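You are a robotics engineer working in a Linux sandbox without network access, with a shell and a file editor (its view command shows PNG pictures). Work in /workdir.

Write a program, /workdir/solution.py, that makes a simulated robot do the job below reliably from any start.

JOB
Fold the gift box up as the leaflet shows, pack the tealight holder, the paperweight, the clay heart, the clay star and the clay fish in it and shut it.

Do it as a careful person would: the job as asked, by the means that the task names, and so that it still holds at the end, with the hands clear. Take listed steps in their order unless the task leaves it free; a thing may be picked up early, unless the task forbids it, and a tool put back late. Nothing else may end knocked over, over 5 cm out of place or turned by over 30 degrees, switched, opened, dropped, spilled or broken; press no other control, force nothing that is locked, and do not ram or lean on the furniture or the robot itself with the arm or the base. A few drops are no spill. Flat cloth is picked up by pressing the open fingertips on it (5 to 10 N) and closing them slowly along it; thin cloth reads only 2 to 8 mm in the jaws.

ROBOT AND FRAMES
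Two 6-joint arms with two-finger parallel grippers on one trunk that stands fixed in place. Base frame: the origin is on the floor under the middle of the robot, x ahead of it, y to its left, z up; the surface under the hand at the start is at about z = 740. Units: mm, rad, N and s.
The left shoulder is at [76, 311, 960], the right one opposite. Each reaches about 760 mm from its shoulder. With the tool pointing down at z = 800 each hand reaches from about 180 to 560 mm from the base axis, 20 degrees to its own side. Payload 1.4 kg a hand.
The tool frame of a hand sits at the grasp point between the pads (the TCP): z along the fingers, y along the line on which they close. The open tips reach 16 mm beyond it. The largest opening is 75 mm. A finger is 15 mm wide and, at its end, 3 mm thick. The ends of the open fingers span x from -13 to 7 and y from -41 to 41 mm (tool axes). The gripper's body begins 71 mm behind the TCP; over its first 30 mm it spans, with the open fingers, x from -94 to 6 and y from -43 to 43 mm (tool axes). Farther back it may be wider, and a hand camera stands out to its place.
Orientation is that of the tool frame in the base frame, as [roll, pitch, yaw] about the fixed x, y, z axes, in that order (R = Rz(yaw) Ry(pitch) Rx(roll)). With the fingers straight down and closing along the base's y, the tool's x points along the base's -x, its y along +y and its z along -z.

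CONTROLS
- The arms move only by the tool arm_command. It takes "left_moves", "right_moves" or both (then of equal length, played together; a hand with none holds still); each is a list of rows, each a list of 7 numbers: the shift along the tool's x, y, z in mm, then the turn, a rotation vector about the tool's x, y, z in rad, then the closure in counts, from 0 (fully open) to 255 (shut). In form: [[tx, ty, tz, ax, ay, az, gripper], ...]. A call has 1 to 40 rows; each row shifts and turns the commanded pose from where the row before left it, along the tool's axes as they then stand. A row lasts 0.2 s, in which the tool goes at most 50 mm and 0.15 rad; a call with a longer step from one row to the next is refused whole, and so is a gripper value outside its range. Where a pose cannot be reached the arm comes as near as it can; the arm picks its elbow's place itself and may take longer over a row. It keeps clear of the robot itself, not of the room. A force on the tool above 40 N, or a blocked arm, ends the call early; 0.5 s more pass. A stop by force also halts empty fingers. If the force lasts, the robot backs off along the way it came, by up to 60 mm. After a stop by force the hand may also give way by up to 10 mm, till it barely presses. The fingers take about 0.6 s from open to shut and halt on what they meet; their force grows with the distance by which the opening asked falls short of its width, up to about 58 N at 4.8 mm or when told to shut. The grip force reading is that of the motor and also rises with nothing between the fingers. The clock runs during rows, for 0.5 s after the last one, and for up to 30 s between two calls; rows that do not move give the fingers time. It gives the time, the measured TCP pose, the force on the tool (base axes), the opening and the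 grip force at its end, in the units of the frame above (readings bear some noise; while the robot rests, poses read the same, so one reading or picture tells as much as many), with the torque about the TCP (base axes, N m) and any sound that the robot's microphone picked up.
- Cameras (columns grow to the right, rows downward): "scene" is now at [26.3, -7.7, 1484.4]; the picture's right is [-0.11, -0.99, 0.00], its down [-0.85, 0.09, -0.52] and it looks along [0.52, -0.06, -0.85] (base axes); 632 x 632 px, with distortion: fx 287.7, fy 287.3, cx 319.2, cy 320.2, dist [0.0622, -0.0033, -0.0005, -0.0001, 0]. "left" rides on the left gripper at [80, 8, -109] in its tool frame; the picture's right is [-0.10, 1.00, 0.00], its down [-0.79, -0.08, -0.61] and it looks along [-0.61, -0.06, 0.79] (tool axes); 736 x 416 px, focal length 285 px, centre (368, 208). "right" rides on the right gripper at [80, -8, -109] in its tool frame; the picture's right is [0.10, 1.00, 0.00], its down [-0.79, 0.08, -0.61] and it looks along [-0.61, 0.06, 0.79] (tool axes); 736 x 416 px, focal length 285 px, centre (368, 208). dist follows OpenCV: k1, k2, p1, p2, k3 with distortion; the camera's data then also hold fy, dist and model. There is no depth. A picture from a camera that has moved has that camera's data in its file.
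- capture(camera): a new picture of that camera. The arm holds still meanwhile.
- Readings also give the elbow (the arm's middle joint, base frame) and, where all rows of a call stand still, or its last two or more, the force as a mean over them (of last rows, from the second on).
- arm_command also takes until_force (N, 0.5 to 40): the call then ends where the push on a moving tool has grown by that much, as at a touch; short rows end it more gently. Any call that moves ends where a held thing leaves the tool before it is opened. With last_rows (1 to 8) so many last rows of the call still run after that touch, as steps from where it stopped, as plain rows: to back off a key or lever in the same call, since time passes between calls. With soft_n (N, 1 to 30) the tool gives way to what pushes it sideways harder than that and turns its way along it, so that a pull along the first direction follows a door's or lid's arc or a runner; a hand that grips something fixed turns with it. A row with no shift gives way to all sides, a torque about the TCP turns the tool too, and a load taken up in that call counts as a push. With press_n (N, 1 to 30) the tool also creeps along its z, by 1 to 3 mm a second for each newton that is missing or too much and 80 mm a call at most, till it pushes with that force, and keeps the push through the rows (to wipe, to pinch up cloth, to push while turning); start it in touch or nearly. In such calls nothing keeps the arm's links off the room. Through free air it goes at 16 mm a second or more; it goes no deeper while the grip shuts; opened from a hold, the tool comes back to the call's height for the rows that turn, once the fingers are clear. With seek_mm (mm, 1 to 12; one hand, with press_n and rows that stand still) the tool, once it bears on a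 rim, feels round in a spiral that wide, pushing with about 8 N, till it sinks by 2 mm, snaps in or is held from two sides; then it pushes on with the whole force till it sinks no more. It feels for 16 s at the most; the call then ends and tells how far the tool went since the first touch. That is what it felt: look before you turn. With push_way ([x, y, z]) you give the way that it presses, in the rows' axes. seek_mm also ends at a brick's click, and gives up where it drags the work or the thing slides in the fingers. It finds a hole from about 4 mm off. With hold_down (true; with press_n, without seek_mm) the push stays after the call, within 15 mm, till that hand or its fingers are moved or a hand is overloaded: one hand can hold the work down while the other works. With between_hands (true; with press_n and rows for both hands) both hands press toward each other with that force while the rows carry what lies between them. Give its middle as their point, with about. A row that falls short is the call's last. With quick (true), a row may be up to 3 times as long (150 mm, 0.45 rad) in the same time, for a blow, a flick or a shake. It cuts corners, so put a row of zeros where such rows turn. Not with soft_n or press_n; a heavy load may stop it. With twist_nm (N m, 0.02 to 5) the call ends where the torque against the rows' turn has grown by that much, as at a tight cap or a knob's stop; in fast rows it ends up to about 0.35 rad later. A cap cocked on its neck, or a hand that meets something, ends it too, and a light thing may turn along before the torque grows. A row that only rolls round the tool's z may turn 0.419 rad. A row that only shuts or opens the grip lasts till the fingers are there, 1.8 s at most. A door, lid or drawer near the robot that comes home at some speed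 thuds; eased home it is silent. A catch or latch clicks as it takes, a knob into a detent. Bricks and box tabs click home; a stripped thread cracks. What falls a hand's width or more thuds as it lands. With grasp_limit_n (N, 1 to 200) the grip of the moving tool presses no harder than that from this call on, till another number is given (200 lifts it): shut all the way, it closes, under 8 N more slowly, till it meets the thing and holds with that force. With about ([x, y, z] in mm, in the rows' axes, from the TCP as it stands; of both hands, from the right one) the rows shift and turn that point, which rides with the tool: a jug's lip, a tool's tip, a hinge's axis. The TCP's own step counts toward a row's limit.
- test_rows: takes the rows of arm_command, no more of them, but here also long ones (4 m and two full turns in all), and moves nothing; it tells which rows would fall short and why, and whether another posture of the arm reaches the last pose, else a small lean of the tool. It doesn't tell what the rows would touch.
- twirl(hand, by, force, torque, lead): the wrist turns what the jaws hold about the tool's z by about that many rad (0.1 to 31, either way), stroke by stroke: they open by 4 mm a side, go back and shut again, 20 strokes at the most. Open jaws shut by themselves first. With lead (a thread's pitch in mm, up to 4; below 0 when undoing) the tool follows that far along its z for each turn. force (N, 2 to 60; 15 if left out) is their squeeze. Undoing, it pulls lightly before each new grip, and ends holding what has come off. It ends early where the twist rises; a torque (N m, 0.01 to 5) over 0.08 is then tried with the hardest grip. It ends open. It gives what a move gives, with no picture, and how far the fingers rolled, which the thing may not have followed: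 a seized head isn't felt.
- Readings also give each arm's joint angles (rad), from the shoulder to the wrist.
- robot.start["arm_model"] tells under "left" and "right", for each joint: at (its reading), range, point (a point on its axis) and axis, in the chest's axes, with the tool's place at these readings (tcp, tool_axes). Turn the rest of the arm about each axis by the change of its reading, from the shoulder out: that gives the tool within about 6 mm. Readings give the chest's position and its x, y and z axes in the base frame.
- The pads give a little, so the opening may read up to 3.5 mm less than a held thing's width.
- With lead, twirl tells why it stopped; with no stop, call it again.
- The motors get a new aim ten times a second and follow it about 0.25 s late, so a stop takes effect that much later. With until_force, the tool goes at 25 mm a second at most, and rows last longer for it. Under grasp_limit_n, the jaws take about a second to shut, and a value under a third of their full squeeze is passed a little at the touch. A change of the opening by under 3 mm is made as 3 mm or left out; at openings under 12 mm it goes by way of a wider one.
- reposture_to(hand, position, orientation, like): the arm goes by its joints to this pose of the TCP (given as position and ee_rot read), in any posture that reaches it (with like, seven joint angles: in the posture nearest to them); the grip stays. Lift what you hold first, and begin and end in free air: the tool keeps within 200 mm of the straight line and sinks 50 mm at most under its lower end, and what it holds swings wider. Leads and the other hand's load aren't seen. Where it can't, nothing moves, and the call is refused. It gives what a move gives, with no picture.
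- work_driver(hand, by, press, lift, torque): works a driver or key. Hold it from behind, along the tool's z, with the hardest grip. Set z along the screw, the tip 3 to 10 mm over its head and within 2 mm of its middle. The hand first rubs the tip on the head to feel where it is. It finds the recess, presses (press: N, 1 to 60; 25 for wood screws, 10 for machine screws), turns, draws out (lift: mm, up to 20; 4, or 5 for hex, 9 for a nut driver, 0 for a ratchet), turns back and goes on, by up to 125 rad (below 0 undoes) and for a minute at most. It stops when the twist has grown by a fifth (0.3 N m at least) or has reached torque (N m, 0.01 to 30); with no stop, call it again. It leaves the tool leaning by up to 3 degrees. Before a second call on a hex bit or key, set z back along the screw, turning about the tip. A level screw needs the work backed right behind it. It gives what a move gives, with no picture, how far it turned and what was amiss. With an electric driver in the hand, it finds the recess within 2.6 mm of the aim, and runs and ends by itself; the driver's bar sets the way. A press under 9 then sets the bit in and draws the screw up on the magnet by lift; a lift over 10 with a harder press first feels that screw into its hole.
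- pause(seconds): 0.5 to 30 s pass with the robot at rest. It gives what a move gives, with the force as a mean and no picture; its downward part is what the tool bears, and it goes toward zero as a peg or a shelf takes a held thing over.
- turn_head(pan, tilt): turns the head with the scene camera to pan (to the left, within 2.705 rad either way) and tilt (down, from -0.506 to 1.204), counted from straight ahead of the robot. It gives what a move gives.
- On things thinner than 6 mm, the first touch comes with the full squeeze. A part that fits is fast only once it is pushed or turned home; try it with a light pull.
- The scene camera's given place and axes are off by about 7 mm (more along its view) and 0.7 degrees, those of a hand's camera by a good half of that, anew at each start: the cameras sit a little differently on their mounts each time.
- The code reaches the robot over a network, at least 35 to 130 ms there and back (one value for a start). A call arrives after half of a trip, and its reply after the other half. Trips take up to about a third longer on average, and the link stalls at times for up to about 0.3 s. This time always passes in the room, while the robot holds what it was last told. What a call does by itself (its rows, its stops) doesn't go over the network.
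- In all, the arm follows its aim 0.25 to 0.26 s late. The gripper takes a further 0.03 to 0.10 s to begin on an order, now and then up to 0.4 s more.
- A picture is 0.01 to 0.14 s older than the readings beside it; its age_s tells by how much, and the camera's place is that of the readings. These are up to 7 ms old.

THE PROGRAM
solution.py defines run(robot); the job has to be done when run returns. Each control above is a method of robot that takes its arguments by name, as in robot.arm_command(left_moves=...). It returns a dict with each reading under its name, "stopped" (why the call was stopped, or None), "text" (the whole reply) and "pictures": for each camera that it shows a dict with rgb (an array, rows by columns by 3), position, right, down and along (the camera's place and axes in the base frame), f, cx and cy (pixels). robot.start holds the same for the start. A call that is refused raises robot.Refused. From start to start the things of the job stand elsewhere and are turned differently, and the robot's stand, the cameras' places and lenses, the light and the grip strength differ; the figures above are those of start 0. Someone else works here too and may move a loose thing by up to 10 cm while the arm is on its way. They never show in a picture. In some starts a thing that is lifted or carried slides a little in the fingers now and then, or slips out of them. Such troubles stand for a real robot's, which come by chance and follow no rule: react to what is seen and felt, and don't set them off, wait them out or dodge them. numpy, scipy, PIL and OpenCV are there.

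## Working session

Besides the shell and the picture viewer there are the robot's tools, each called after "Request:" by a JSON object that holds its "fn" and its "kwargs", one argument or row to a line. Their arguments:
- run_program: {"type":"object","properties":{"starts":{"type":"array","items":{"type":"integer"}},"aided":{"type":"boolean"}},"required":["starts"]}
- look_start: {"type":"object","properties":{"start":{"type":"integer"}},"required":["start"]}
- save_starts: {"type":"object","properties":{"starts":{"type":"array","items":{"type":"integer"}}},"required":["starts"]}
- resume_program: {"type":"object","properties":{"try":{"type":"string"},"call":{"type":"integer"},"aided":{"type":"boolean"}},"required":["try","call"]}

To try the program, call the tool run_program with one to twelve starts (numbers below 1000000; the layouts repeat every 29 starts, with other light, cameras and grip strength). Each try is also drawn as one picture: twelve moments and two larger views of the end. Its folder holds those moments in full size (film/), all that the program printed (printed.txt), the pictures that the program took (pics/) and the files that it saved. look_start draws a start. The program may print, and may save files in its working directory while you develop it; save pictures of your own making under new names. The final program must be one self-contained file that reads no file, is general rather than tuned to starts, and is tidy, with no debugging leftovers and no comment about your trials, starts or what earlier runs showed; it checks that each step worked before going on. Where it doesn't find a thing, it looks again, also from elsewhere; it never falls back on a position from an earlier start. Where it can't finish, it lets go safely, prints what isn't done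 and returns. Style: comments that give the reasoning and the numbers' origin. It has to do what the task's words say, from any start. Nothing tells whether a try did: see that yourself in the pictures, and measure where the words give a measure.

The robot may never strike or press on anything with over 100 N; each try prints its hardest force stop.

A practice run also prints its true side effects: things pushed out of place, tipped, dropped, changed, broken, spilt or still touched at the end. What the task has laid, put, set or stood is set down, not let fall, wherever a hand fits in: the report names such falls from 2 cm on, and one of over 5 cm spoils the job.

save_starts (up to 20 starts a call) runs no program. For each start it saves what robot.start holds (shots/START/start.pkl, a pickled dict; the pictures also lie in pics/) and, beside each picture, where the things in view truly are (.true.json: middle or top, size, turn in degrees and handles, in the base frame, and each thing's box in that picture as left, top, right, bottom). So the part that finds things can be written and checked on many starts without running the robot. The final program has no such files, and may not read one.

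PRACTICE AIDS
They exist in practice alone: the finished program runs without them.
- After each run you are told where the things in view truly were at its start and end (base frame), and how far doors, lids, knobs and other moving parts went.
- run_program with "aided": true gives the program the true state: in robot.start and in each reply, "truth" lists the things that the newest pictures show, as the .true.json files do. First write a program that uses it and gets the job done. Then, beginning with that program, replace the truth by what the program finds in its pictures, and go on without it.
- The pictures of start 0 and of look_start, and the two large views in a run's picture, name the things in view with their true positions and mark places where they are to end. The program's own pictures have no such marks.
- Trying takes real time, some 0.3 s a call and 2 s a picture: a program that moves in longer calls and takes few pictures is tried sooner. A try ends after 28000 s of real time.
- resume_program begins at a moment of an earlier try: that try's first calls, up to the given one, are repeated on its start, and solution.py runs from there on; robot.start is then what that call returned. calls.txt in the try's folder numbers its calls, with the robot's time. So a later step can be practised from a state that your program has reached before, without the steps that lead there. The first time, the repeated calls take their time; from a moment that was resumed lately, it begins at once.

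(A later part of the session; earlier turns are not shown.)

```bash
cd /workdir; dev/s 079; for s in 18 3; do echo "--- $s"; awk '/^== 11/,/^== 12/' runs/079_start$s/out.txt | cut -c1-200; done
```

```text
start3 1307s/1715r looks 4:3 11:8 | 6:T[the edge of the far side slipped out of ] 11:T[stopped in row 8 (left hand): the force ] 11:left 11:T[the edge of the top slipped out of the p] 11:leftx2 20:err3.,4.4,7.3 20:err3.2,-1.1,0.4 DONE call 541 real 1909
start5 540s/760r looks 4:2 11:11 | 5:T[the edge of the near side slipped out of] 6:T[the edge of the far side slipped out of ] 11:left 11:T[the edge of the top slipped out of the p] 11:T[stopped in row 8 (left hand): the force ]x2 11:T[the edge of the top slipped out of the p]x6 FAILED Trouble('the edge of the top does not come up')
start7 1156s/1526r looks 4:3 20:4 | 6:T[the edge of the far side slipped out of ] 11:left 20:err8.2,-20.3,2.7 FAILED elf.attempt(lambda: action(attempt), guesses)
start10 1260s/1668r looks 4:2 6:3 16:2 20:1 | 6:T[the edge of the far side slipped out of ] 11:left 12:T[the edge of the far wing slipped out of ] 14:T[the edge of the flap slipped out of the ] 20:err-5.1,2.7,4.8 FAILED r, (*_, take, hoist, drop, near, push, leave) = self.begin(self.back_plans, spots[:3], -14 * UP, {"back": 90, "lid": 20}
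start14 564s/768r looks 6:3 10:2 11:6 | 6:T[the edge of the far side slipped out of ] 11:T[the edge of the top slipped out of the p]x3 11:left 11:T[the edge of the top slipped out of the p] 11:left 11:T[the edge of the top slipped out of the p] 11:left 11:T[the edge of the top slipped out of the p] FAILED Trouble('the edge of the top does not come up')
start15 545s/751r looks 4:3 6:4 9:5 | 1:missx3 6:T[the edge of the far side slipped out of ] 6:err-3.8,-0.2,1.4 FAILED Trouble('could not fold the near back ear in')
start18 1338s/1802r looks 4:3 11:9 20:3 | 6:T[the edge of the far side slipped out of ] 11:left 11:T[the edge of the top slipped out of the p] 11:left 11:T[the edge of the top slipped out of the p] 11:T[stopped in row 8 (left hand): the force ] 11:left 13:T[the edge of the near wing slipped out of] 14:err-1.1,4.5,-0.0 15:err-1.1,4.5,-0.0 16:err-0.9,4.6,-0.0 17:err-0.9,4.6,-0.0 18:err0.2,4.1,0.3 19:err-0.2,3.2,-0.1 FAILED elf.attempt(lambda: action(attempt), guesses)
start19 564s/759r looks 6:3 11:6 | 6:T[the edge of the far side slipped out of ] 6:err-3.7,0.7,0.6 11:left 11:T[the edge of the top slipped out of the p] 11:left 11:T[the edge of the top slipped out of the p] 11:left 11:T[the edge of the top slipped out of the p]x4 FAILED Trouble('the edge of the top does not come up')
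start26 1252s/1611r looks 4:3 11:7 | 11:left 11:T[the edge of the top slipped out of the p] 11:left 11:T[the edge of the top slipped out of the p] 11:left 14:err-0.5,3.1,-0.2 14:err0.2,7.8,-0.1 15:err0.3,7.9,-0.2 16:err0.4,7.9,-0.2 17:err0.4,7.8,-0.2 18:err1.4,8.,-0.4 19:err1.5,7.3,-0.4 20:err0.7,33.4,1.7 20:err4.8,-23.3,1.5 DONE call 506 real 1805
--- 18
== 11 roll the front wall (call 198, 550 s, real 775, near 50)
  plan left 40.9 20.0 [ 0.  -0.1 -1. ] (30, array([  2. , -41. ,   5.9]))
    hold r miss [ 2.4 -1.9  0.7] x [ 0.3 -3.2 19.9] gap 0.0 34.8  fbe=91.8 
    met l miss [ 0.9  2.2 -0.2]  gap 71.5 0.7 tilt [ 0.5 -0.3  0. ] err [-0.6  0.9] -0.3
  lead left 40 [  0.  -2. -15.] [ 1.  -0.5  0.9]
  lead right 101 [ -0.1   5.9 -21. ] [ 0.1  0.  -0.2]
  !! 572.0 stopped in row 36 (left hand): the held thing left the tool; the commanded pose is now the measured one []
    tipped l miss [-2.1 -1.6  2.8]  gap 59.7 0.0 tilt [-0.2  0.7  0.1] top=3.1 
    waited l miss [-2.1 -1.6  2.8]  gap 59.7 0.0 tilt [-0.2  0.7  0.1] 
TROUBLE the edge of the top slipped out of the pinch
 look 595 box [388.2  17.5] 0.6 err [-0.1  0.4] -0.4 fit 0.000 
  plan left 40.4 20.0 [ 0.  -0.2 -1. ] (30, array([  2. , -41. ,   5.9]))
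    hold r miss [-0.2 -2.9  0.8] x [ 0.7 -4.2 19.1] gap 0.0 35.4  
    met l miss [-0.3  2.9 -0.5]  gap 70.6 0.2 tilt [0.6 0.  0.1] err [-0.1  0.4] -0.4
  lead left 37 [  0.  -2. -15.] [ 0.6 -0.6  1. ]
  lead right 102 [ -0.1   5.9 -21. ] [0.4 0.2 0. ]
  !! 616.5 stopped in row 36 (left hand): the held thing left the tool; the commanded pose is now the measured one []
    tipped l miss [-3.7  1.4  2.9]  gap 58.6 0.0 tilt [-0.   1.  -0.4] inner=3.2 top=5.0 
    waited l miss [-3.7  1.4  2.9]  gap 58.6 0.0 tilt [-0.2  1.1 -0.3] 
TROUBLE the edge of the top slipped out of the pinch
 look 640 box [388.5  17.9] 0.8 err [0.2 0.8] -0.2 fit 0.000 
  plan left 41.5 20.0 [ 0.  -0.1 -1. ] (30, array([  2. , -41. ,   5.9]))
    hold r miss [ 2.  -0.6  0.7] x [ 2.1 -4.2 19.5] gap 0.0 35.3  
    met l miss [ 0.2  3.6 -0.3]  gap 70.8 0.3 tilt [ 0.8 -0.1 -0.1] err [0.2 0.8] -0.2
    tipped l miss [-0.3  1.   2.4]  gap 61.2 5.0 tilt [ 0.6 -0.4 -0.3] inner=19.0 top=22.4 
    waited l miss [-0.3  1.   2.4]  gap 61.2 5.5 tilt [ 0.6 -0.4 -0.3] 
 look 674 box [388.7  18.1] 0.7 err [0.4 1. ] -0.3 fit 0.000 
  plan left 45.9 20.0 [ 0.  -0.7 -0.7] (29, array([ -7.9, 112.1,   5.6]))
    hold r miss [ 0.5 -0.2 -0.7] x [-2.  -0.9 11.4] gap 0.0 34.8  top=7.4 inner=5.5 
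  lead left 18 [ 0. -2.  0.] [0.8 0.5 0.1]
  lead right 81 [ 0.   0.  -9.6] [0.2 0.3 0.5]
  !! 686.7 stopped in row 8 (left hand): the force on the tool passed its limit at 40 N (the readings are from after the stop); the commanded pose is now the measured one []
TROUBLE stopped in row 8 (left hand): the force on the tool passed its limit at 40 N (the readings are from after the stop); the commanded pose is now the measured one
 look 700 box [388.1  17.7] 0.9 err [-0.2  0.6] -0.1 fit 0.000 front=2(-0.0) top=3(7.4) inner=7(5.5) 
  plan left 40.7 20.0 [ 0.  -0.1 -1. ] (29, array([  2. , -41. ,   5.9]))
    hold r miss [ 2.4 -4.2  0.9] x [ 0.1 -4.3 18. ] gap 0.0 35.6  
    met l miss [ 0.1  4.2 -0.6]  gap 71.5 0.3 tilt [ 1.1 -0.3 -0.1] err [-1.2  0.6] -0.1
    tipped l miss [0.2 2.2 2.1]  gap 61.2 4.5 tilt [ 0.8 -0.3 -0.4] inner=22.5 top=24.8 nfe=88.7 
    waited l miss [0.2 2.2 2.2]  gap 61.2 5.1 tilt [ 0.8 -0.3 -0.4] 
 look 735 box [388.7  18.2] 0.9 err [-0.6  1.1] -0.1 fit 0.000 
  plan left 45.8 20.0 [ 0.  -0.7 -0.7] (29, array([ -7.9, 112.1,   5.6]))
    hold r miss [ 1.8 -0.5 -1.3] x [3.1 2.1 8. ] gap 0.0 35.3  top=9.1 inner=7.8 nfe=86.2 
    under l miss [ 1.9  5.  -2.7]  gap 28.5 0.4  
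    steer l miss [ 1.3  4.8 -3.9] x [0. 0. 0.] gap 28.5 0.6  inner=12.5 top=15.0 
    steer l miss [ 1.1  3.1 -3.5] x [ 0.   0.8 -0.4] gap 28.5 0.6  
    steer l miss [ 0.9  3.6 -3.5] x [ 0.   1.2 -0.9] gap 28.6 0.3  inner=15.4 top=18.6 
    steer l miss [1.2 1.6 0.3] x [ 0.   1.8 -1.3] gap 28.6 1.0  inner=17.0 top=20.6 
    steer l miss [ 0.8 -0.3  2.1] x [ 0.   2.2 -1.1] gap 28.6 0.6  inner=19.1 top=23.1 
    steer l miss [ 0.9 -3.3  4.9] x [ 0.   2.4 -0.7] gap 28.6 1.4  
    steer l miss [ 1.  -4.6  4.8] x [0.  2.1 0.1] gap 28.8 2.4  top=29.3 
    steer l miss [ 1.2 -4.   3.4] x [0.  1.4 0.8] gap 28.9 1.7  top=31.2 
    steer l miss [ 1.  -3.2  1.9] x [0.  0.8 1.2] gap 28.8 2.0  top=43.2 
 look 768 box [388.8  17.5] 0.8 err [-0.5  0.4] -0.2 fit 0.000 front=0(-0.0) top=20(21.6) inner=11(10.3) 
  plan left 46.2 20.0 [ 0.  -0.5 -0.9] (30, array([  2.7, -40.7,   4.7]))
    hold r miss [ 0.7 -2.9  0.6] x [ 0.9 -3.7 19.6] gap 0.0 35.2  inner=10.3 top=21.6 
    steer l miss [-2.4 -1.4 -1.6] x [0. 0. 0.] gap 0.0 34.8  
    steer l miss [-0.4 -0.3 -0.6] x [ 0.  -0.4 -0.6] gap 0.0 35.0  inner=13.1 top=28.0 front=2.2 
    steer l miss [ 0.   2.7 -2.2] x [ 0.  -0.5 -0.8] gap 0.0 34.1  inner=19.8 top=40.6 
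    steer l miss [ 0.5  4.6 -1.8] x [ 0.  -0.2 -1.1] gap 0.0 34.1  inner=21.4 top=49.6 front=8.1 
    steer l miss [ 0.5 -1.4 -0.2] x [ 0.   0.6 -1.1] gap 0.0 34.3  top=54.8 
    steer l miss [ 0.9 -2.5  1.2] x [-0.   0.3 -1.3] gap 0.0 34.5  top=74.1 
    steer l miss [ 0.8 -2.6  2.8] x [-0.  -0.1 -1.2] gap 0.0 34.5  top=97.6 front=5.2 
    steer l miss [ 0.7 -4.1  4. ] x [-0.  -0.3 -0.7] gap 0.0 35.0  top=117.5 front=2.0 
    steer l miss [ 0.8 -4.9  3.9] x [-0.  -0.8 -0.1] gap 0.0 35.0  front=-0.0 top=137.2 nfe=90.7 ffe=90.7 
    steer l miss [ 0.9 -4.5  3.9] x [ 0.  -1.3  0.4] gap 0.0 35.0  
    dwelt l miss [ 0.9 -4.6  3.8]  gap 0.0 34.8  err [-0.5  0.4] -0.2
 look 804 box [388.6  17.4] 0.9 err [-0.7  0.3] -0.1 fit 0.000 front=4(1.2) top=84(80.7) inner=3(10.6) 
  plan left 34.6 20.0 [ 0.  0. -1.] (27, array([  4.8, -47.6,   3.3]))
    hold r miss [ 0.5 -1.7  0.5] x [ 0.  -3.4 20.3] gap 0.0 35.7  inner=10.6 top=80.7 nfe=86.2 ffe=86.1 
    dwelt l miss [0.3 1.7 0.8]  gap 2.2 30.9  inner=7.4 top=64.7 front=45.4 err [-0.7 -0.7] -0.1
 look 837 box [389.3  18.1] 0.5 err [0. 0.] -0.5 fit 0.000 front=24(22.9) top=77(78.6) inner=12(9.4) 
  plan left 47.4 20.0 [ 0.  -0.5 -0.9] (30, array([  4.2, -42.7,   5.4]))
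    hold r miss [-0.6 -1.7  0.5] x [ 1.2 -4.9 20. ] gap 0.0 34.8  inner=9.4 top=78.6 front=22.9 
    steer l miss [ 0.3 -2.6 -0.2] x [0. 0. 0.] gap 75.0 0.0  
    steer l miss [ 0.4 -3.2  0.2] x [ 0.  -0.5 -0.3] gap 75.0 0.5  front=37.8 
    steer l miss [ 0.   1.9 -1.9] x [ 0.  -1.2 -0.6] gap 75.0 0.6  front=61.4 
    steer l miss [-0.   1.9 -0.8] x [ 0.  -1.  -0.9] gap 75.0 0.1  front=74.7 
    steer l miss [ 0.1  0.7 -0. ] x [ 0.  -0.7 -0.9] gap 75.0 0.1  top=74.9 front=84.6 ffe=97.2 
    steer l miss [-0.  -0.9  0.1] x [0. 0. 0.] gap 75.0 0.0  
    steer l miss [ 0.2  1.7 -2.7] x [ 0.  -0.2 -0.1] gap 48.1 0.7  top=72.1 front=89.8 nfe=94.5 ffe=101.0 
    steer l miss [0.7 1.4 0.4] x [ 0.  -0.1 -0.5] gap 48.1 0.1  inner=11.1 
    steer l miss [ 0.7 -0.9  3.4] x [ 0.   0.2 -0.2] gap 48.0 0.0  top=87.0 inner=13.4 front=87.1 nfe=91.4 ffe=95.1 fs=89.1 ns=88.6 
    steer l miss [ 0.7 -2.4  2.2] x [0.  0.4 0.5] gap 43.9 0.2  top=94.1 inner=18.3 nfe=89.4 ffe=91.1 
    steer l miss [ 0.6 -0.3 -3.7] x [0.  0.2 0.9] gap 40.9 0.0  inner=24.2 
    steer l miss [ 0.6  0.6 -0.4] x [ 0. -0. -0.] gap 38.1 1.6  inner=36.9 top=98.0 
    steer l miss [ 0.6  1.  -0.9] x [ 0.   0.1 -0.1] gap 32.4 2.1  inner=49.8 
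    steer l miss [0.5 0.8 3. ] x [ 0.   0.1 -0.3] gap 32.4 2.1  inner=54.3 
    steer l miss [0.6 1.5 2. ] x [0.  0.4 0.5] gap 32.5 3.2  
  lead left 7 [ 0. -2.  0.] [-0.1  0.5  0.3]
  lead right 96 [ -0.1   5.9 -21. ] [ 0.2 -0.8  0.1]
  !! 870.0 stopped in row 3 (left hand): the held thing left the tool; the commanded pose is now the measured one []
    snap l miss [0.8 2.2 1.4]  gap 8.7 26.6  inner=110.1 top=70.0 fs=88.3 err [0. 0.] -0.5
 look 894 box [389.8  18.4] 0.4 err [0.5 0.3] -0.6 fit 0.000 front=90(89.8) top=78(69.8) inner=84() 
== 12 fold the far wing up (call 339, 894 s, real 1241, near 29)
--- 3
== 11 roll the front wall (call 203, 564 s, real 783, near 50)
  plan left 44.1 20.0 [ 0.  -0.1 -1. ] (30, array([  2. , -41. ,   5.9]))
    hold r miss [ 2.4 -1.2 -0.1] x [-0.9 -4.9 20. ] gap 0.0 39.0  fbe=91.5 
    met l miss [-0.9  2.4 -1.7]  gap 71.0 0.0 tilt [ 0.7 -0.   0. ] err [ 1.7 -0.9] 1.0
    tipped l miss [-1.2  2.9 -0.9]  gap 66.2 5.6 tilt [ 0.9 -0.3 -0.3] inner=15.5 top=19.4 nfe=91.6 
    waited l miss [-1.1 -0.2 -0.1]  gap 61.0 5.4 tilt [ 0.1 -0.2 -0. ] nfe=86.3 
 look 598 box [376.3  13.7] 0.9 err [ 2.2 -0.4] 0.9 fit 0.000 
  plan left 49.0 20.0 [ 0.  -0.7 -0.7] (29, array([ -7.9, 112.1,   5.6]))
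    hold r miss [-0.6 -0.5 -1.9] x [ 1.2  0.5 10.8] gap 0.0 38.9  top=5.1 inner=1.6 
  lead left 22 [ 0. -2.  0.] [ 0.4  0.  -0.4]
  lead right 83 [  0.    0.  -10.2] [0.4 0.1 0.2]
  !! 610.9 stopped in row 8 (left hand): the force on the tool passed its limit at 40 N (the readings are from after the stop); the commanded pose is now the measured one []
TROUBLE stopped in row 8 (left hand): the force on the tool passed its limit at 40 N (the readings are from after the stop); the commanded pose is now the measured one
 look 624 box [375.6  13. ] 1.1 err [ 1.5 -1.2] 1.1 fit 0.000 front=1(-0.0) top=-0(5.1) inner=8(1.6) 
  plan left 44.0 20.0 [ 0.  -0.1 -1. ] (30, array([  2. , -41. ,   5.9]))
    hold r miss [ 1.8 -2.2 -0.5] x [ 0.9 -5.  20.5] gap 0.0 38.8  
    met l miss [-0.6  3.  -1.8]  gap 70.9 0.0 tilt [ 0.6  0.1 -0.2] err [ 1.5 -1.2] 1.1
  lead left 47 [  0.  -2. -15.] [0.6 1.2 0.7]
  lead right 94 [ -0.1   5.9 -21. ] [ 1.4 -0.4  0.4]
  !! 645.3 stopped in row 36 (left hand): the held thing left the tool; the commanded pose is now the measured one []
    tipped l miss [-1.5 -0.2  0.4]  gap 60.3 0.0 tilt [ 0.2  0.5 -0.3] inner=3.6 top=6.8 
    waited l miss [-1.5 -0.2  0.4]  gap 60.3 0.0 tilt [ 0.2  0.5 -0.2] 
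TROUBLE the edge of the top slipped out of the pinch
 look 668 box [376.5  13.7] 1.1 err [ 1.5 -0.5] 1.1 fit 0.000 
  plan left 43.5 20.0 [ 0.  -0.2 -1. ] (30, array([  2. , -41. ,   5.9]))
    hold r miss [ 2.7 -1.7 -0.1] x [ 0.4 -4.6 22. ] gap 0.0 38.7  
    met l miss [-1.3  4.3 -2.3]  gap 71.0 0.5 tilt [ 1.1  0.2 -0.2] err [ 1.5 -0.5] 1.1
    tipped l miss [-1.3  0.9  0.4]  gap 60.2 5.0 tilt [ 0.6 -0.1 -0.4] inner=19.6 top=24.4 
    waited l miss [-1.4  1.   0.3]  gap 60.2 4.3 tilt [ 0.5 -0.  -0.4] 
 look 703 box [376.9  14. ] 1.1 err [ 1.8 -0.1] 1.1 fit 0.000 
  plan left 48.8 20.0 [ 0.  -0.7 -0.7] (29, array([ -7.9, 112.1,   5.6]))
    hold r miss [ 0.  -0.1 -1.6] x [-2.1 -2.2 12.7] gap 0.0 38.5  top=8.6 inner=5.8 
    under l miss [ 0.4  2.3 -3.7]  gap 28.5 0.5  
    steer l miss [ 0.1  2.  -4.1] x [0. 0. 0.] gap 28.5 0.6  inner=10.0 top=14.0 
    steer l miss [ 0.1  3.4 -5.3] x [-0.   0.1 -0.8] gap 28.5 0.7  inner=14.4 top=20.0 
    steer l miss [ 0.2  2.9 -4.5] x [-0.   0.4 -1.6] gap 28.5 0.5  
    steer l miss [ 0.4 -0.1  0.4] x [-0.   0.6 -2.4] gap 28.5 1.0  
    steer l miss [ 0.6 -1.3  1.9] x [-0.   0.6 -2.3] gap 28.6 1.7  inner=17.5 top=23.5 
    steer l miss [ 0.2 -3.4  3.1] x [-0.   0.5 -2. ] gap 28.6 1.5  inner=19.1 top=26.7 
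    steer l miss [ 0.4 -5.   4.8] x [-0.   0.  -1.6] gap 28.6 1.9  top=32.0 
    steer l miss [ 0.5 -2.6  3.8] x [-0.  -0.7 -1. ] gap 28.6 1.6  top=35.4 
    steer l miss [ 0.5 -1.5  1.6] x [-0.  -1.  -0.4] gap 28.6 1.9  top=48.2 
 look 736 box [376.9  13.5] 1.1 err [ 1.9 -0.6] 1.1 fit 0.000 front=-0(-0.0) top=22(25.5) inner=12(8.9) 
  plan left 49.5 20.0 [ 0.  -0.5 -0.9] (30, array([  2.7, -40.7,   4.7]))
    hold r miss [ 2.2 -2.8 -0.3] x [-3.2 -6.2 20.7] gap 0.0 38.8  inner=8.9 top=25.5 
    steer l miss [-1.8 -1.2 -1.6] x [0. 0. 0.] gap 0.0 39.5  
    steer l miss [-0.8 -1.4  0.2] x [ 0.  -0.4 -0.5] gap 0.0 39.8  inner=11.2 top=32.4 
    steer l miss [-1.2  1.9 -2.6] x [ 0.  -0.6 -0.6] gap 0.0 39.4  inner=16.4 top=45.7 
    steer l miss [-1.3  6.5 -4. ] x [ 0.  -0.5 -1.1] gap 0.0 39.5  top=55.1 front=10.1 
    steer l miss [-1.1  5.5 -3. ] x [ 0.   0.4 -1.6] gap 0.0 39.7  
    steer l miss [-1.1  3.3 -1.6] x [ 0.   1.2 -1.9] gap 0.0 40.0  top=51.5 
    steer l miss [-1.2 -5.7  2.7] x [ 0.   1.7 -2. ] gap 0.0 39.4  top=54.1 
    steer l miss [-0.7 -4.1  2.4] x [ 0.   0.9 -1.8] gap 0.0 38.9  
    steer l miss [-0.6 -5.2  2. ] x [ 0.   0.3 -1.5] gap 0.0 39.5  top=73.9 
    steer l miss [-0.7 -2.9  3.6] x [ 0.  -0.5 -1.4] gap 0.0 39.1  top=101.9 front=5.8 
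    steer l miss [-0.8 -5.   4.4] x [ 0.  -0.7 -0.7] gap 0.0 40.0  top=121.5 front=2.5 
    steer l miss [-0.6 -4.1  4.6] x [ 0.  -1.2 -0. ] gap 0.0 40.0  
    steer l miss [-0.7 -0.4  2.8] x [ 0.  -1.5  0.8] gap 0.0 39.6  top=126.9 
    steer l miss [-0.3 -3.1  0.4] x [ 0.  -1.3  1.6] gap 0.0 40.3  front=0.3 top=137.7 nfe=89.4 ffe=89.4 
    dwelt l miss [-0.4 -3.1  0.3]  gap 0.0 40.0  err [ 1.9 -0.6] 1.1
 look 774 box [377.1  13.5] 1.0 err [ 2.  -0.6] 1.0 fit 0.000 front=1(0.4) top=83(79.9) inner=5(8.9) 
  plan left 22.6 20.0 [ 0.  0. -1.] (28, array([  4.8, -47.6,   3.3]))
    hold r miss [ 2.1 -2.5 -0.8] x [-0.5 -3.4 20.8] gap 0.0 38.7  inner=8.9 top=79.9 nfe=85.9 ffe=86.2 
    dwelt l miss [-0.7  0.4  0.9]  gap 2.2 29.8  inner=6.6 top=67.4 front=43.0 err [ 2.  -1.6] 1.0
 look 805 box [377.1  14.2] 1.1 err [ 2. -1.] 1.1 fit 0.000 front=21(21.4) top=80(79.2) inner=9(8.0) 
  plan left 49.3 20.0 [ 0.  -0.5 -0.9] (30, array([  4.2, -42.7,   5.4]))
    hold r miss [ 1.6 -0.9 -0.5] x [-2.8 -6.5 21.4] gap 0.0 38.6  top=79.2 front=21.4 
    steer l miss [-0.3 -3.6 -1.3] x [0. 0. 0.] gap 75.0 0.0  
    steer l miss [-0.4 -4.9  1.5] x [ 0.  -0.8 -0.7] gap 75.0 0.3  front=34.9 
    steer l miss [-0.8  2.8 -2.9] x [ 0.  -1.6 -0.8] gap 75.0 0.2  front=63.4 
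    steer l miss [-0.5  1.8 -1.7] x [ 0.  -1.3 -1.2] gap 75.0 0.1  front=75.0 
    steer l miss [-0.4  2.4 -1.6] x [ 0.  -1.1 -1.5] gap 75.0 0.4  top=74.3 front=87.6 nfe=91.4 ffe=98.7 
    steer l miss [-0.8  1.6 -1.6] x [0. 0. 0.] gap 75.0 0.0  front=89.2 nfe=93.3 
    steer l miss [-0.8  2.6 -4.6] x [ 0.   0.2 -0.2] gap 48.2 1.0  
    steer l miss [-0.5  0.8 -1.1] x [ 0.   0.3 -0.9] gap 48.2 0.9  top=75.6 front=88.1 nfe=90.7 ffe=94.6 
    steer l miss [-0.3 -1.5  5.9] x [ 0.   0.4 -1.1] gap 48.0 0.0  top=94.4 inner=11.5 ffe=90.9 fs=90.1 
    steer l miss [-0.3 -1.1  5.4] x [0.  0.6 0.3] gap 48.0 0.2  
    steer l miss [ 0.  -1.6  0.7] x [0.  0.9 1.6] gap 44.2 0.3  inner=14.7 
    steer l miss [-0.3 -0.2 -4.8] x [0.  0.7 1.7] gap 41.0 0.0  top=97.5 inner=20.2 
    steer l miss [-0.4  0.8 -1.6] x [0.  0.5 0.5] gap 38.1 0.2  inner=36.7 
    steer l miss [-1.8  0.9  3.3] x [0.  0.6 0.1] gap 33.1 1.0  inner=53.3 
    steer l miss [-1.9  0.6  1.6] x [0.  0.8 1. ] gap 33.3 1.8  
    steer l miss [-1.2  2.   2.1] x [0.  0.9 1.4] gap 33.4 2.6  
  lead left 5 [ 0. -2.  0.] [-0.3 -0.2 -0.9]
  lead right 88 [ -0.1   5.9 -21. ] [ 1.  -0.7  1.6]
  !! 838.3 stopped in row 3 (left hand): the held thing left the tool; the commanded pose is now the measured one []
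  lead left 11 [ 0. -2.  0.] [ 0.7  0.6 -0.2]
  lead right 89 [ -0.1   5.9 -21. ] [ 1.  -0.1  0.7]
  !! 843.9 stopped in row 13 (left hand): the held thing left the tool; the commanded pose is now the measured one []
    snap l miss [-1.7  2.3  1.2]  gap 8.3 56.4  inner=108.7 top=71.5 err [ 2. -1.] 1.1
  !! 851.1 None ['heard: click, click']
 look 860 box [377.5  14.1] 1.0 err [ 2.4 -1. ] 1.0 fit 0.000 front=89(89.5) top=79(82.4) inner=84(96.7) 
== 12 fold the far wing up (call 334, 860 s, real 1177, near 29)
```

```bash
cd /workdir; for s in 18 26; do echo "--- $s"; awk '/^== 12/,/^== FAIL/' runs/079_start$s/out.txt | grep -v "follow\|  item\|  held\|  down" | cut -c1-220; done; tail -12 runs/079_start18/out.txt
```

```text
--- 18
== 12 fold the far wing up (call 339, 894 s, real 1241, near 29)
  plan right 34.0 20.0 [-0.1  0.2 -1. ] (14, array([ -30.6, -167.3,    4.7]))
    hold l miss [-0.4 -1.4  0.1] x [-3.3 -0.5 11. ] gap 0.0 38.7  inner=108.4 
    met r miss [-0.3  1.5 -0.1]  gap 55.9 0.7 tilt [ 0.2 -0.2  0. ] err [0.5 0.3] -0.6
    tipped r miss [1.6 1.1 1.1]  gap 50.7 6.5 tilt [-0.1 -0.3  0.1] fw=27.9 
    waited r miss [1.6 1.2 1.1]  gap 50.7 6.5 tilt [-0.1 -0.3  0.2] 
 look 935 box [389.1  18. ] 0.3 err [-0.2  0.8] 0.3 fit 0.000 fw=9(10.7) 
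  plan right 19.8 18.8 [-0.2  0.5 -0.8] (30, array([ -33. , -174.7,    4.8]))
    hold l miss [0.4 2.  0.4] x [-3.5 -5.4 15.8] gap 0.0 38.9  fw=10.7 
    dwelt r miss [ 2.3 -0.1  0.5]  gap 33.8 0.3  err [-1.2  0.8] 0.3
 look 976 box [389.7  18. ] 0.1 err [-0.6  0.9] 0.1 fit 0.000 fw=96(94.8) 
== 13 fold the near wing up (call 367, 976 s, real 1340, near 17)
  plan left 13.7 10.1 [ 0.1 -0.4 -0.9] (30, array([  19.8, -277.7,    4.3]))
    hold r miss [3.2 3.  2.1] x [ 7.6  0.9 20.2] gap 0.0 38.0  fw=94.8 
    met l miss [-1.4 -1.5 -1.1]  gap 56.4 0.4 tilt [-0.2  0.2 -0.1] err [-0.6  0.9] 0.1
    tipped l miss [-5.5  0.   1.8]  gap 45.1 0.0 tilt [ 0.3  1.7 -0.1] nw=8.4 
    waited l miss [-5.5 -0.   1.8]  gap 45.1 0.1 tilt [ 0.2  1.7 -0.1] 
TROUBLE the edge of the near wing slipped out of the pinch
 look 1027 box [389.5  18.4] -0.0 err [-0.8  0.3] -0.0 fit 0.000 nw=9(8.4) 
  plan left 20.7 17.5 [ 0.1 -0.5 -0.9] (30, array([  14.9, -250. ,    2.7]))
    hold r miss [0.3 2.8 2. ] x [ 7.5 -0.7 19. ] gap 0.0 38.4  
  lead left 71 [ 6.7 -0.   2.3] [-12.4   9.   -0.9]
  lead left 72 [ 6.9 -0.   2.4] [-7.1 -1.5 -3. ]
  lead left 71 [ 7.  -0.   2.3] [-4.1 -8.4 -2.8]
  lead left 74 [ 7.7 -0.   1.6] [-9.5  1.4 -0.1]
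  lead left 74 [ 7.9 -0.   1.4] [-7.3 -0.4 -0.4]
    dwelt l miss [-3.8  2.2 -1.5]  gap 33.9 0.1  err [-0.8  0.3] -0.0
 look 1079 box [389.2  18.8] -0.0 err [-1.1  0.7] -0.0 fit 0.000 nw=91(94.5) 
== 14 fold the flap up (call 407, 1079 s, real 1457, near 31)
  plan right 50.3 20.0 [ 0.   0.1 -1. ] (30, array([ -25.8, -162.6,    5.1]))
    hold l miss [5.8 6.7 0.8] x [ 2.2  0.3 20.1] gap 0.0 38.1  nw=94.5 
    met r miss [ 0.5 -0.8 -0.2]  gap 56.4 0.1 tilt [-0.3 -0.1  0.1] err [-1.1  0.7] -0.0
    tipped r miss [ 0.1 -2.   0.6]  gap 54.3 6.9 tilt [-0.9 -0.3  0.3] flap=29.0 
    waited r miss [ 0.1 -2.1  0.6]  gap 54.1 6.6 tilt [-0.9 -0.3  0.3] 
 look 1121 box [389.2  20.1] -0.1 err [-1.1  2. ] -0.1 fit 0.000 flap=14(11.6) 
  plan right 51.6 20.0 [ 0.   0.1 -1. ] (29, array([   4.8, -162.5,    3.9]))
    hold l miss [3.8 2.5 0.8] x [ 2.   1.1 20.6] gap 0.0 38.7  flap=11.6 
    dwelt r miss [-0.4  2.3 -1.9]  gap 34.8 1.8  err [-1.1  2. ] -0.1
 look 1160 box [389.1  22.6] -0.0 err [-1.1  4.5] -0.0 fit 0.000 flap=40(51.7) 
== 15 pack the clay fish (call 431, 1160 s, real 1557, near 27)
 look 1193 box [389.2  22.6] -0.0 err [-1.1  4.5] -0.0 fit 0.012 
== 16 pack the tealight holder (call 443, 1193 s, real 1598, near 350)
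 look 1231 box [389.4  22.7] -0.0 err [-0.9  4.6] -0.0 fit 0.011 
== 17 pack the paperweight (call 457, 1231 s, real 1653, near 343)
   misfit 0.022
 look 1268 box [389.4  22.7] -0.0 err [-0.9  4.6] -0.0 fit 0.012 
== 18 pack the clay heart (call 470, 1268 s, real 1707, near 358)
 look 1301 box [391.5  35.2] -1.7 err [0.2 4.1] 0.3 fit 0.011 
== 19 pack the clay star (call 482, 1301 s, real 1752, near 363)
 look 1338 box [391.   37.4] -1.1 err [-0.2  3.2] -0.1 fit 0.011 
== 20 shut the box (call 495, 1338 s, real 1802, near 393)
  plan right 29.4 20.0 [ 0.4  0.4 -0.8] (30, array([ 2. , 16. ,  5.9]))
    hold l miss [ 1.4 -0.5  1.4] x [-0.3 -0.1 11.1] gap 0.0 38.9  inner=62.9 top=80.4 
    pushed r miss [-2.7 -4.5 -6. ]  gap 0.0 28.0  lid=19.2 err [0.8 2.2] -0.1
 look 1392 box [391.2  35.9] -5.6 err [0.9 0.8] -4.6 fit 0.036 back=48() lid=-6(6.4) flap=56(51.1) 
   misfit 0.035
    pushed r miss [-1.8 -3.5 -4.6]  gap 0.0 28.2  top=75.6 lid=48.7 inner=55.2 back=90.5 err [0.9 0.8] -4.6
    met l miss [0.4 6.1 1.9]  gap 47.7 0.7  flap=58.3 lid=62.5 top=71.4 back=87.5 front=82.9 err [0.9 0.8] -4.6
    tuck l miss [0.9 4.5 2.1] x [-0.1  0.8  0.7] gap 44.9 0.8  flap=64.6 back=90.5 err [1.  1.5] -4.6
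    tuck l miss [1.1 2.5 0.4] x [-0.1  1.2  1. ] gap 42.1 0.4  flap=69.1 lid=64.3 err [1.  1.5] -4.6
    tuck l miss [1.2 0.2 0.2] x [-0.1  1.2  1. ] gap 39.3 1.4  flap=78.3 lid=66.8 err [1.  1.7] -4.6
    tuck l miss [ 1.  -0.8 -2.3] x [-0.1  0.8  0.5] gap 36.6 1.0  flap=86.9 err [1.  1.7] -4.6
    tuck l miss [ 1.1 -1.5 -1.5] x [-0.   0.3  0. ] gap 36.6 1.6  flap=88.6 lid=71.2 err [1.  1.8] -4.6
    tuck l miss [ 1.3 -1.  -1.2] x [ 0.  -0.1 -0.3] gap 36.6 1.3  lid=74.1 err [1.1 2.3] -4.6
    tuck l miss [ 1.4 -0.  -9.4] x [ 0.1 -1.  -2.1] gap 36.4 0.7  err [1.1 2.2] -4.6
    tuck l miss [  1.2   1.9 -18.5] x [ 0.1 -1.1 -2.8] gap 36.1 0.1  err [1.1 2.2] -4.6
    steer l miss [ 1.   0.3 -7.5] x [0. 0. 0.] gap 75.0 0.1  top=75.4 flap=31.3 inner=72.3 front=87.0 nbe=89.6 fbe=89.6 lid=86.7 
    steer l miss [ 1.4  1.6 -6. ] x [ 0.  -0.3 -1.9] gap 75.0 0.3  flap=23.8 
    steer l miss [ 1.   0.4 -5.2] x [ 0.  -0.3 -3. ] gap 75.0 0.1  flap=21.7 
    steer l miss [ 1.   1.2 -5.3] x [ 0.  -0.4 -3. ] gap 75.0 0.4  
 look 1452 box [392.9  38.5] -1.3 err [2.6 3.4] -0.3 fit 0.039 back=47() lid=52(51.3) flap=37() 
   misfit 0.038
    pushed r miss [-11.4  -8.4 -20. ]  gap 0.0 28.4  inner=51.8 top=82.3 lid=61.5 flap=38.3 err [ -2.4 -50.6] -8.3
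  lead left 51 [0. 0. 0.] [-1.9 10.5  2.5]
    met l miss [  5.8 -19.9   6.3]  gap 49.0 0.0  lid=63.7 flap=117.3 back=56.1 top=65.6 front=51.5 err [ -3.4 -50.6] -8.3
    tuck l miss [ 3.1 18.9  1.7] x [-0.1  2.6  1.5] gap 46.4 0.1  back=44.0 lid=52.5 flap=59.6 err [ -2.2 -42.3] -8.3
    tuck l miss [ 3.4  6.3 -0.7] x [-0.1  2.7  1.4] gap 42.3 0.2  err [ -2.2 -42.2] -8.3
    tuck l miss [ 5.2  9.7 -2.1] x [-0.1  2.8  1.1] gap 38.2 0.1  err [ -2.2 -40.9] -8.3
    tuck l miss [ 4.6  6.9 -3. ] x [-0.1  2.9  0.9] gap 35.2 0.0  err [ -2.2 -39.9] -8.3
    tuck l miss [ 5.3  5.5 -3. ] x [-0.1  2.9  0.6] gap 35.2 0.1  err [ -2.2 -39.9] -8.3
    tuck l miss [ 4.9  5.4 -1.6] x [-0.1  3.   0.5] gap 35.2 0.2  err [ -2.2 -39.9] -8.3
    tuck l miss [ 5.5  6.4 -3.3] x [-0.1  3.   0.3] gap 35.2 0.1  err [ -2.2 -39.2] -8.3
    tuck l miss [ 7.8  6.3 -3.1] x [-0.1  3.   0.2] gap 35.2 0.1  err [ -2.2 -39.2] -8.3
    steer l miss [ 7.5 -4.5  3. ] x [0. 0. 0.] gap 74.8 0.0  inner=57.4 front=23.7 top=68.2 ns=87.0 fs=85.6 
    steer l miss [ 6.3 -3.1  3.8] x [ 0.  -0.4  0.5] gap 74.8 0.0  
 look 1507 box [404.6  65.8] 4.9 err [  7.4 -27.3] -1.1 fit 0.081 back=80() lid=95() flap=16() 
== FAILED elf.attempt(lambda: action(attempt), guesses)
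--- 26
== 12 fold the far wing up (call 319, 826 s, real 1112, near 29)
  plan right 36.7 20.0 [-0.1  0.2 -1. ] (18, array([ -30.6, -167.3,    4.7]))
    hold l miss [-3.8 -1.5 -2.5] x [-4.8  4.  16.1] gap 0.0 43.1  ns=89.9 inner=108.4 
    met r miss [ 0.8  1.5 -1.4]  gap 55.5 0.5 tilt [ 0.3 -0.2  0.1] err [0.2 0.3] -0.1
    tipped r miss [ 0.2  1.6 -0.6]  gap 50.2 7.0 tilt [ 0.2 -0.   0.3] fw=28.1 
    waited r miss [ 0.1  1.6 -0.6]  gap 50.0 7.1 tilt [0.2 0.  0.3] 
 look 869 box [370.7  12.2] -0.0 err [-0.3  0.1] -0.0 fit 0.000 fw=9(11.1) 
  plan right 20.5 19.0 [-0.2  0.5 -0.8] (30, array([ -33. , -174.7,    4.8]))
    hold l miss [-1.6 -0.5 -2.6] x [-6.3  2.7 20. ] gap 0.0 43.5  fw=11.1 
    dwelt r miss [0.4 0.9 2.2]  gap 34.0 0.7  err [-0.3  0.1] -0.0
 look 913 box [370.7  12.2] 0.1 err [-1.3  0.1] 0.1 fit 0.000 fw=98(97.1) 
== 13 fold the near wing up (call 350, 913 s, real 1217, near 17)
  plan left 19.6 14.5 [ 0.1 -0.5 -0.8] (30, array([  14.8, -265. ,    2.7]))
    hold r miss [ 2.4  1.  -0.4] x [ 4.4  0.8 21.7] gap 0.0 44.8  fw=97.1 
    met l miss [-2.1 -1.6 -2.3]  gap 55.7 0.4 tilt [-0.2  0.4 -0.1] err [-1.3  0.1] 0.1
    tipped l miss [-0.9 -1.7 -1.4]  gap 50.3 7.4 tilt [-1.2  0.3  0.2] nw=27.4 inner=101.8 
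    waited l miss [-0.9 -1.7 -1.4]  gap 50.2 7.3 tilt [-1.2  0.3  0.2] 
 look 957 box [370.8  12.3] -0.0 err [-1.2  1.2] -0.0 fit 0.000 nw=12(10.6) 
  plan left 27.3 17.5 [ 0.1 -0.5 -0.9] (30, array([  14.9, -250. ,    2.7]))
    hold r miss [ 0.9  1.4 -0.3] x [ 7.5 -0.2 20.4] gap 0.0 45.6  nw=10.6 inner=99.3 
    dwelt l miss [-6.3 -0.  -5.3]  gap 33.5 0.1  err [-1.2  0.2] -0.0
 look 1002 box [371.3  12.6] -0.1 err [-0.7  0.5] -0.1 fit 0.000 nw=89(91.5) 
== 14 fold the flap up (call 380, 1002 s, real 1316, near 35)
  plan right 49.0 20.0 [ 0.   0.1 -1. ] (30, array([   5.2, -160. ,    4.4]))
    hold l miss [ 3.7 -0.3 -2.6] x [-1.8  9.4 21.5] gap 0.0 45.6  nw=91.5 
    met r miss [-0.8 -0.4 -1.4]  gap 56.1 0.9 tilt [0.1 0.3 0.1] err [-0.7  0.5] -0.1
    tipped r miss [-1.   1.8 -0.5]  gap 47.9 7.3 tilt [-0.1  0.1  0.1] flap=26.6 
    waited r miss [-1.   1.8 -0.5]  gap 47.9 6.4 tilt [-0.1  0.1  0.1] 
 look 1045 box [371.6  14.2] -0.2 err [-0.5  3.1] -0.2 fit 0.000 flap=16(9.8) 
  plan right 50.2 20.0 [ 0.   0.1 -1. ] (30, array([   5.2, -160. ,    4.4]))
    hold l miss [ 3.4  1.3 -3.1] x [ 1.2  2.1 21.2] gap 0.0 45.3  flap=9.8 
    dwelt r miss [-0.7 -2.  -1.3]  gap 34.6 1.5  err [-0.5  3.1] -0.2
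 look 1084 box [372.2  18.9] -0.1 err [0.2 7.8] -0.1 fit 0.021 flap=40(58.2) 
== 15 pack the clay fish (call 404, 1084 s, real 1405, near 35)
   misfit 0.032
 look 1115 box [372.3  19. ] -0.2 err [0.3 7.9] -0.2 fit 0.032 
== 16 pack the tealight holder (call 416, 1115 s, real 1443, near 326)
   misfit 0.043
 look 1147 box [372.4  19.1] -0.2 err [0.4 7.9] -0.2 fit 0.032 
== 17 pack the paperweight (call 428, 1147 s, real 1480, near 346)
   misfit 0.051
 look 1183 box [372.4  19. ] -0.2 err [0.4 7.8] -0.2 fit 0.033 
== 18 pack the clay heart (call 440, 1183 s, real 1522, near 359)
   misfit 0.033
 look 1218 box [373.4  19.1] -0.4 err [1.4 8. ] -0.4 fit 0.031 
== 19 pack the clay star (call 452, 1218 s, real 1566, near 362)
   misfit 0.038
 look 1252 box [373.5  19.4] -0.4 err [1.5 7.3] -0.4 fit 0.032 
== 20 shut the box (call 464, 1252 s, real 1611, near 383)
  plan right 20.8 20.0 [ 0.4  0.5 -0.8] (30, array([ 2. , 16. ,  5.9]))
   misfit 0.027
    hold l miss [ 1.7 -1.2 -1.8] x [ 0.4  0.1 13.2] gap 0.0 45.8  front=42.6 
    pushed r miss [ 1.4 -4.6 -6.6]  gap 0.0 30.1  lid=21.2 err [0.5 6.3] -0.4
 look 1306 box [373.7  46.6] 1.7 err [ 0.7 33.4] 1.7 fit 0.027 back=27() lid=11(7.5) flap=44(57.7) 
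   misfit 0.028
    pushed r miss [ 0.2 -2.6 -2.5]  gap 0.0 30.3  top=71.4 front=29.0 lid=58.2 nfe=86.3 back=90.5 err [ 0.7 29.4] 1.7
    met l miss [1.3 7.  1.4]  gap 49.0 0.0  top=64.6 front=42.0 err [ 0.7 29.4] 1.7
    tuck l miss [ 2.  13.5 -1.3] x [0.1 1.8 0.5] gap 46.1 1.1  flap=79.3 fbe=90.3 lid=55.0 err [-3.5  7.6] -0.3
    tuck l miss [ 1.8  8.4 -2.9] x [0.1 2.9 0.4] gap 43.1 0.3  flap=81.5 lid=58.5 err [-3.5  6.9] -0.3
    tuck l miss [ 1.9  4.7 -2.8] x [0.1 3.  0.2] gap 39.2 0.3  flap=83.9 lid=61.4 err [-3.5  7. ] -0.3
    tuck l miss [ 2.1  1.3 -1.1] x [0.1 3.  0.1] gap 36.3 0.5  flap=86.2 lid=64.4 err [-3.5  7.1] -0.3
    tuck l miss [ 2.   2.  -2.1] x [ 0.1  3.  -0.2] gap 36.3 0.7  flap=88.7 lid=67.0 err [-3.5  7.3] -0.3
    tuck l miss [ 1.9  1.9 -2.2] x [ 0.1  3.  -0.4] gap 36.2 0.3  lid=69.9 err [-3.5  7.5] -0.3
    tuck l miss [ 2.1  2.3 -3.2] x [ 0.1  2.9 -0.7] gap 36.3 0.3  lid=72.4 err [-3.5  7.5] -0.3
    tuck l miss [  2.1   4.4 -10.6] x [ 0.1  2.4 -1.9] gap 36.1 0.0  top=67.0 err [-3.6  8.8] -0.3
    steer l miss [ 4.1 -2.9 -7.4] x [0. 0. 0.] gap 74.9 0.0  flap=25.6 inner=58.0 top=71.4 front=26.4 lid=88.0 
    steer l miss [ 4.5 -1.2 -5.7] x [-0.  -0.7 -2.3] gap 75.0 0.1  flap=17.9 lid=89.6 
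    steer l miss [ 4.4 -1.1 -4.8] x [-0.  -0.8 -2.9] gap 75.0 0.1  flap=13.3 
 look 1365 box [381.8  22.8] 3.5 err [  4.8 -23.3] 1.5 fit 0.086 back=81() lid=95() flap=16() 
== DONE call 506 real 1805
  File "solution.py", line 1889, in shut_lid
    near, push = self.lid_push(max(50, self.angles["back"] + self.angles["lid"]), 140)
                 ~~~~~~~~~~~~~^^^^^^^^^^^^^^^^^^^^^^^^^^^^^^^^^^^^^^^^^^^^^^^^^^^^^^^^
  File "solution.py", line 1812, in lid_push
    return [aim(first, 60), aim(first, 25)], [aim(total) for total in np.linspace(first, last, int((last - first) / 9) + 2)]
                                                                      ~~~~~~~~~~~^^^^^^^^^^^^^^^^^^^^^^^^^^^^^^^^^^^^^^^^^^
    raise ValueError(
        f"Number of samples, {num}, must be non-negative."
    )
ValueError: Number of samples, -1, must be non-negative.
```

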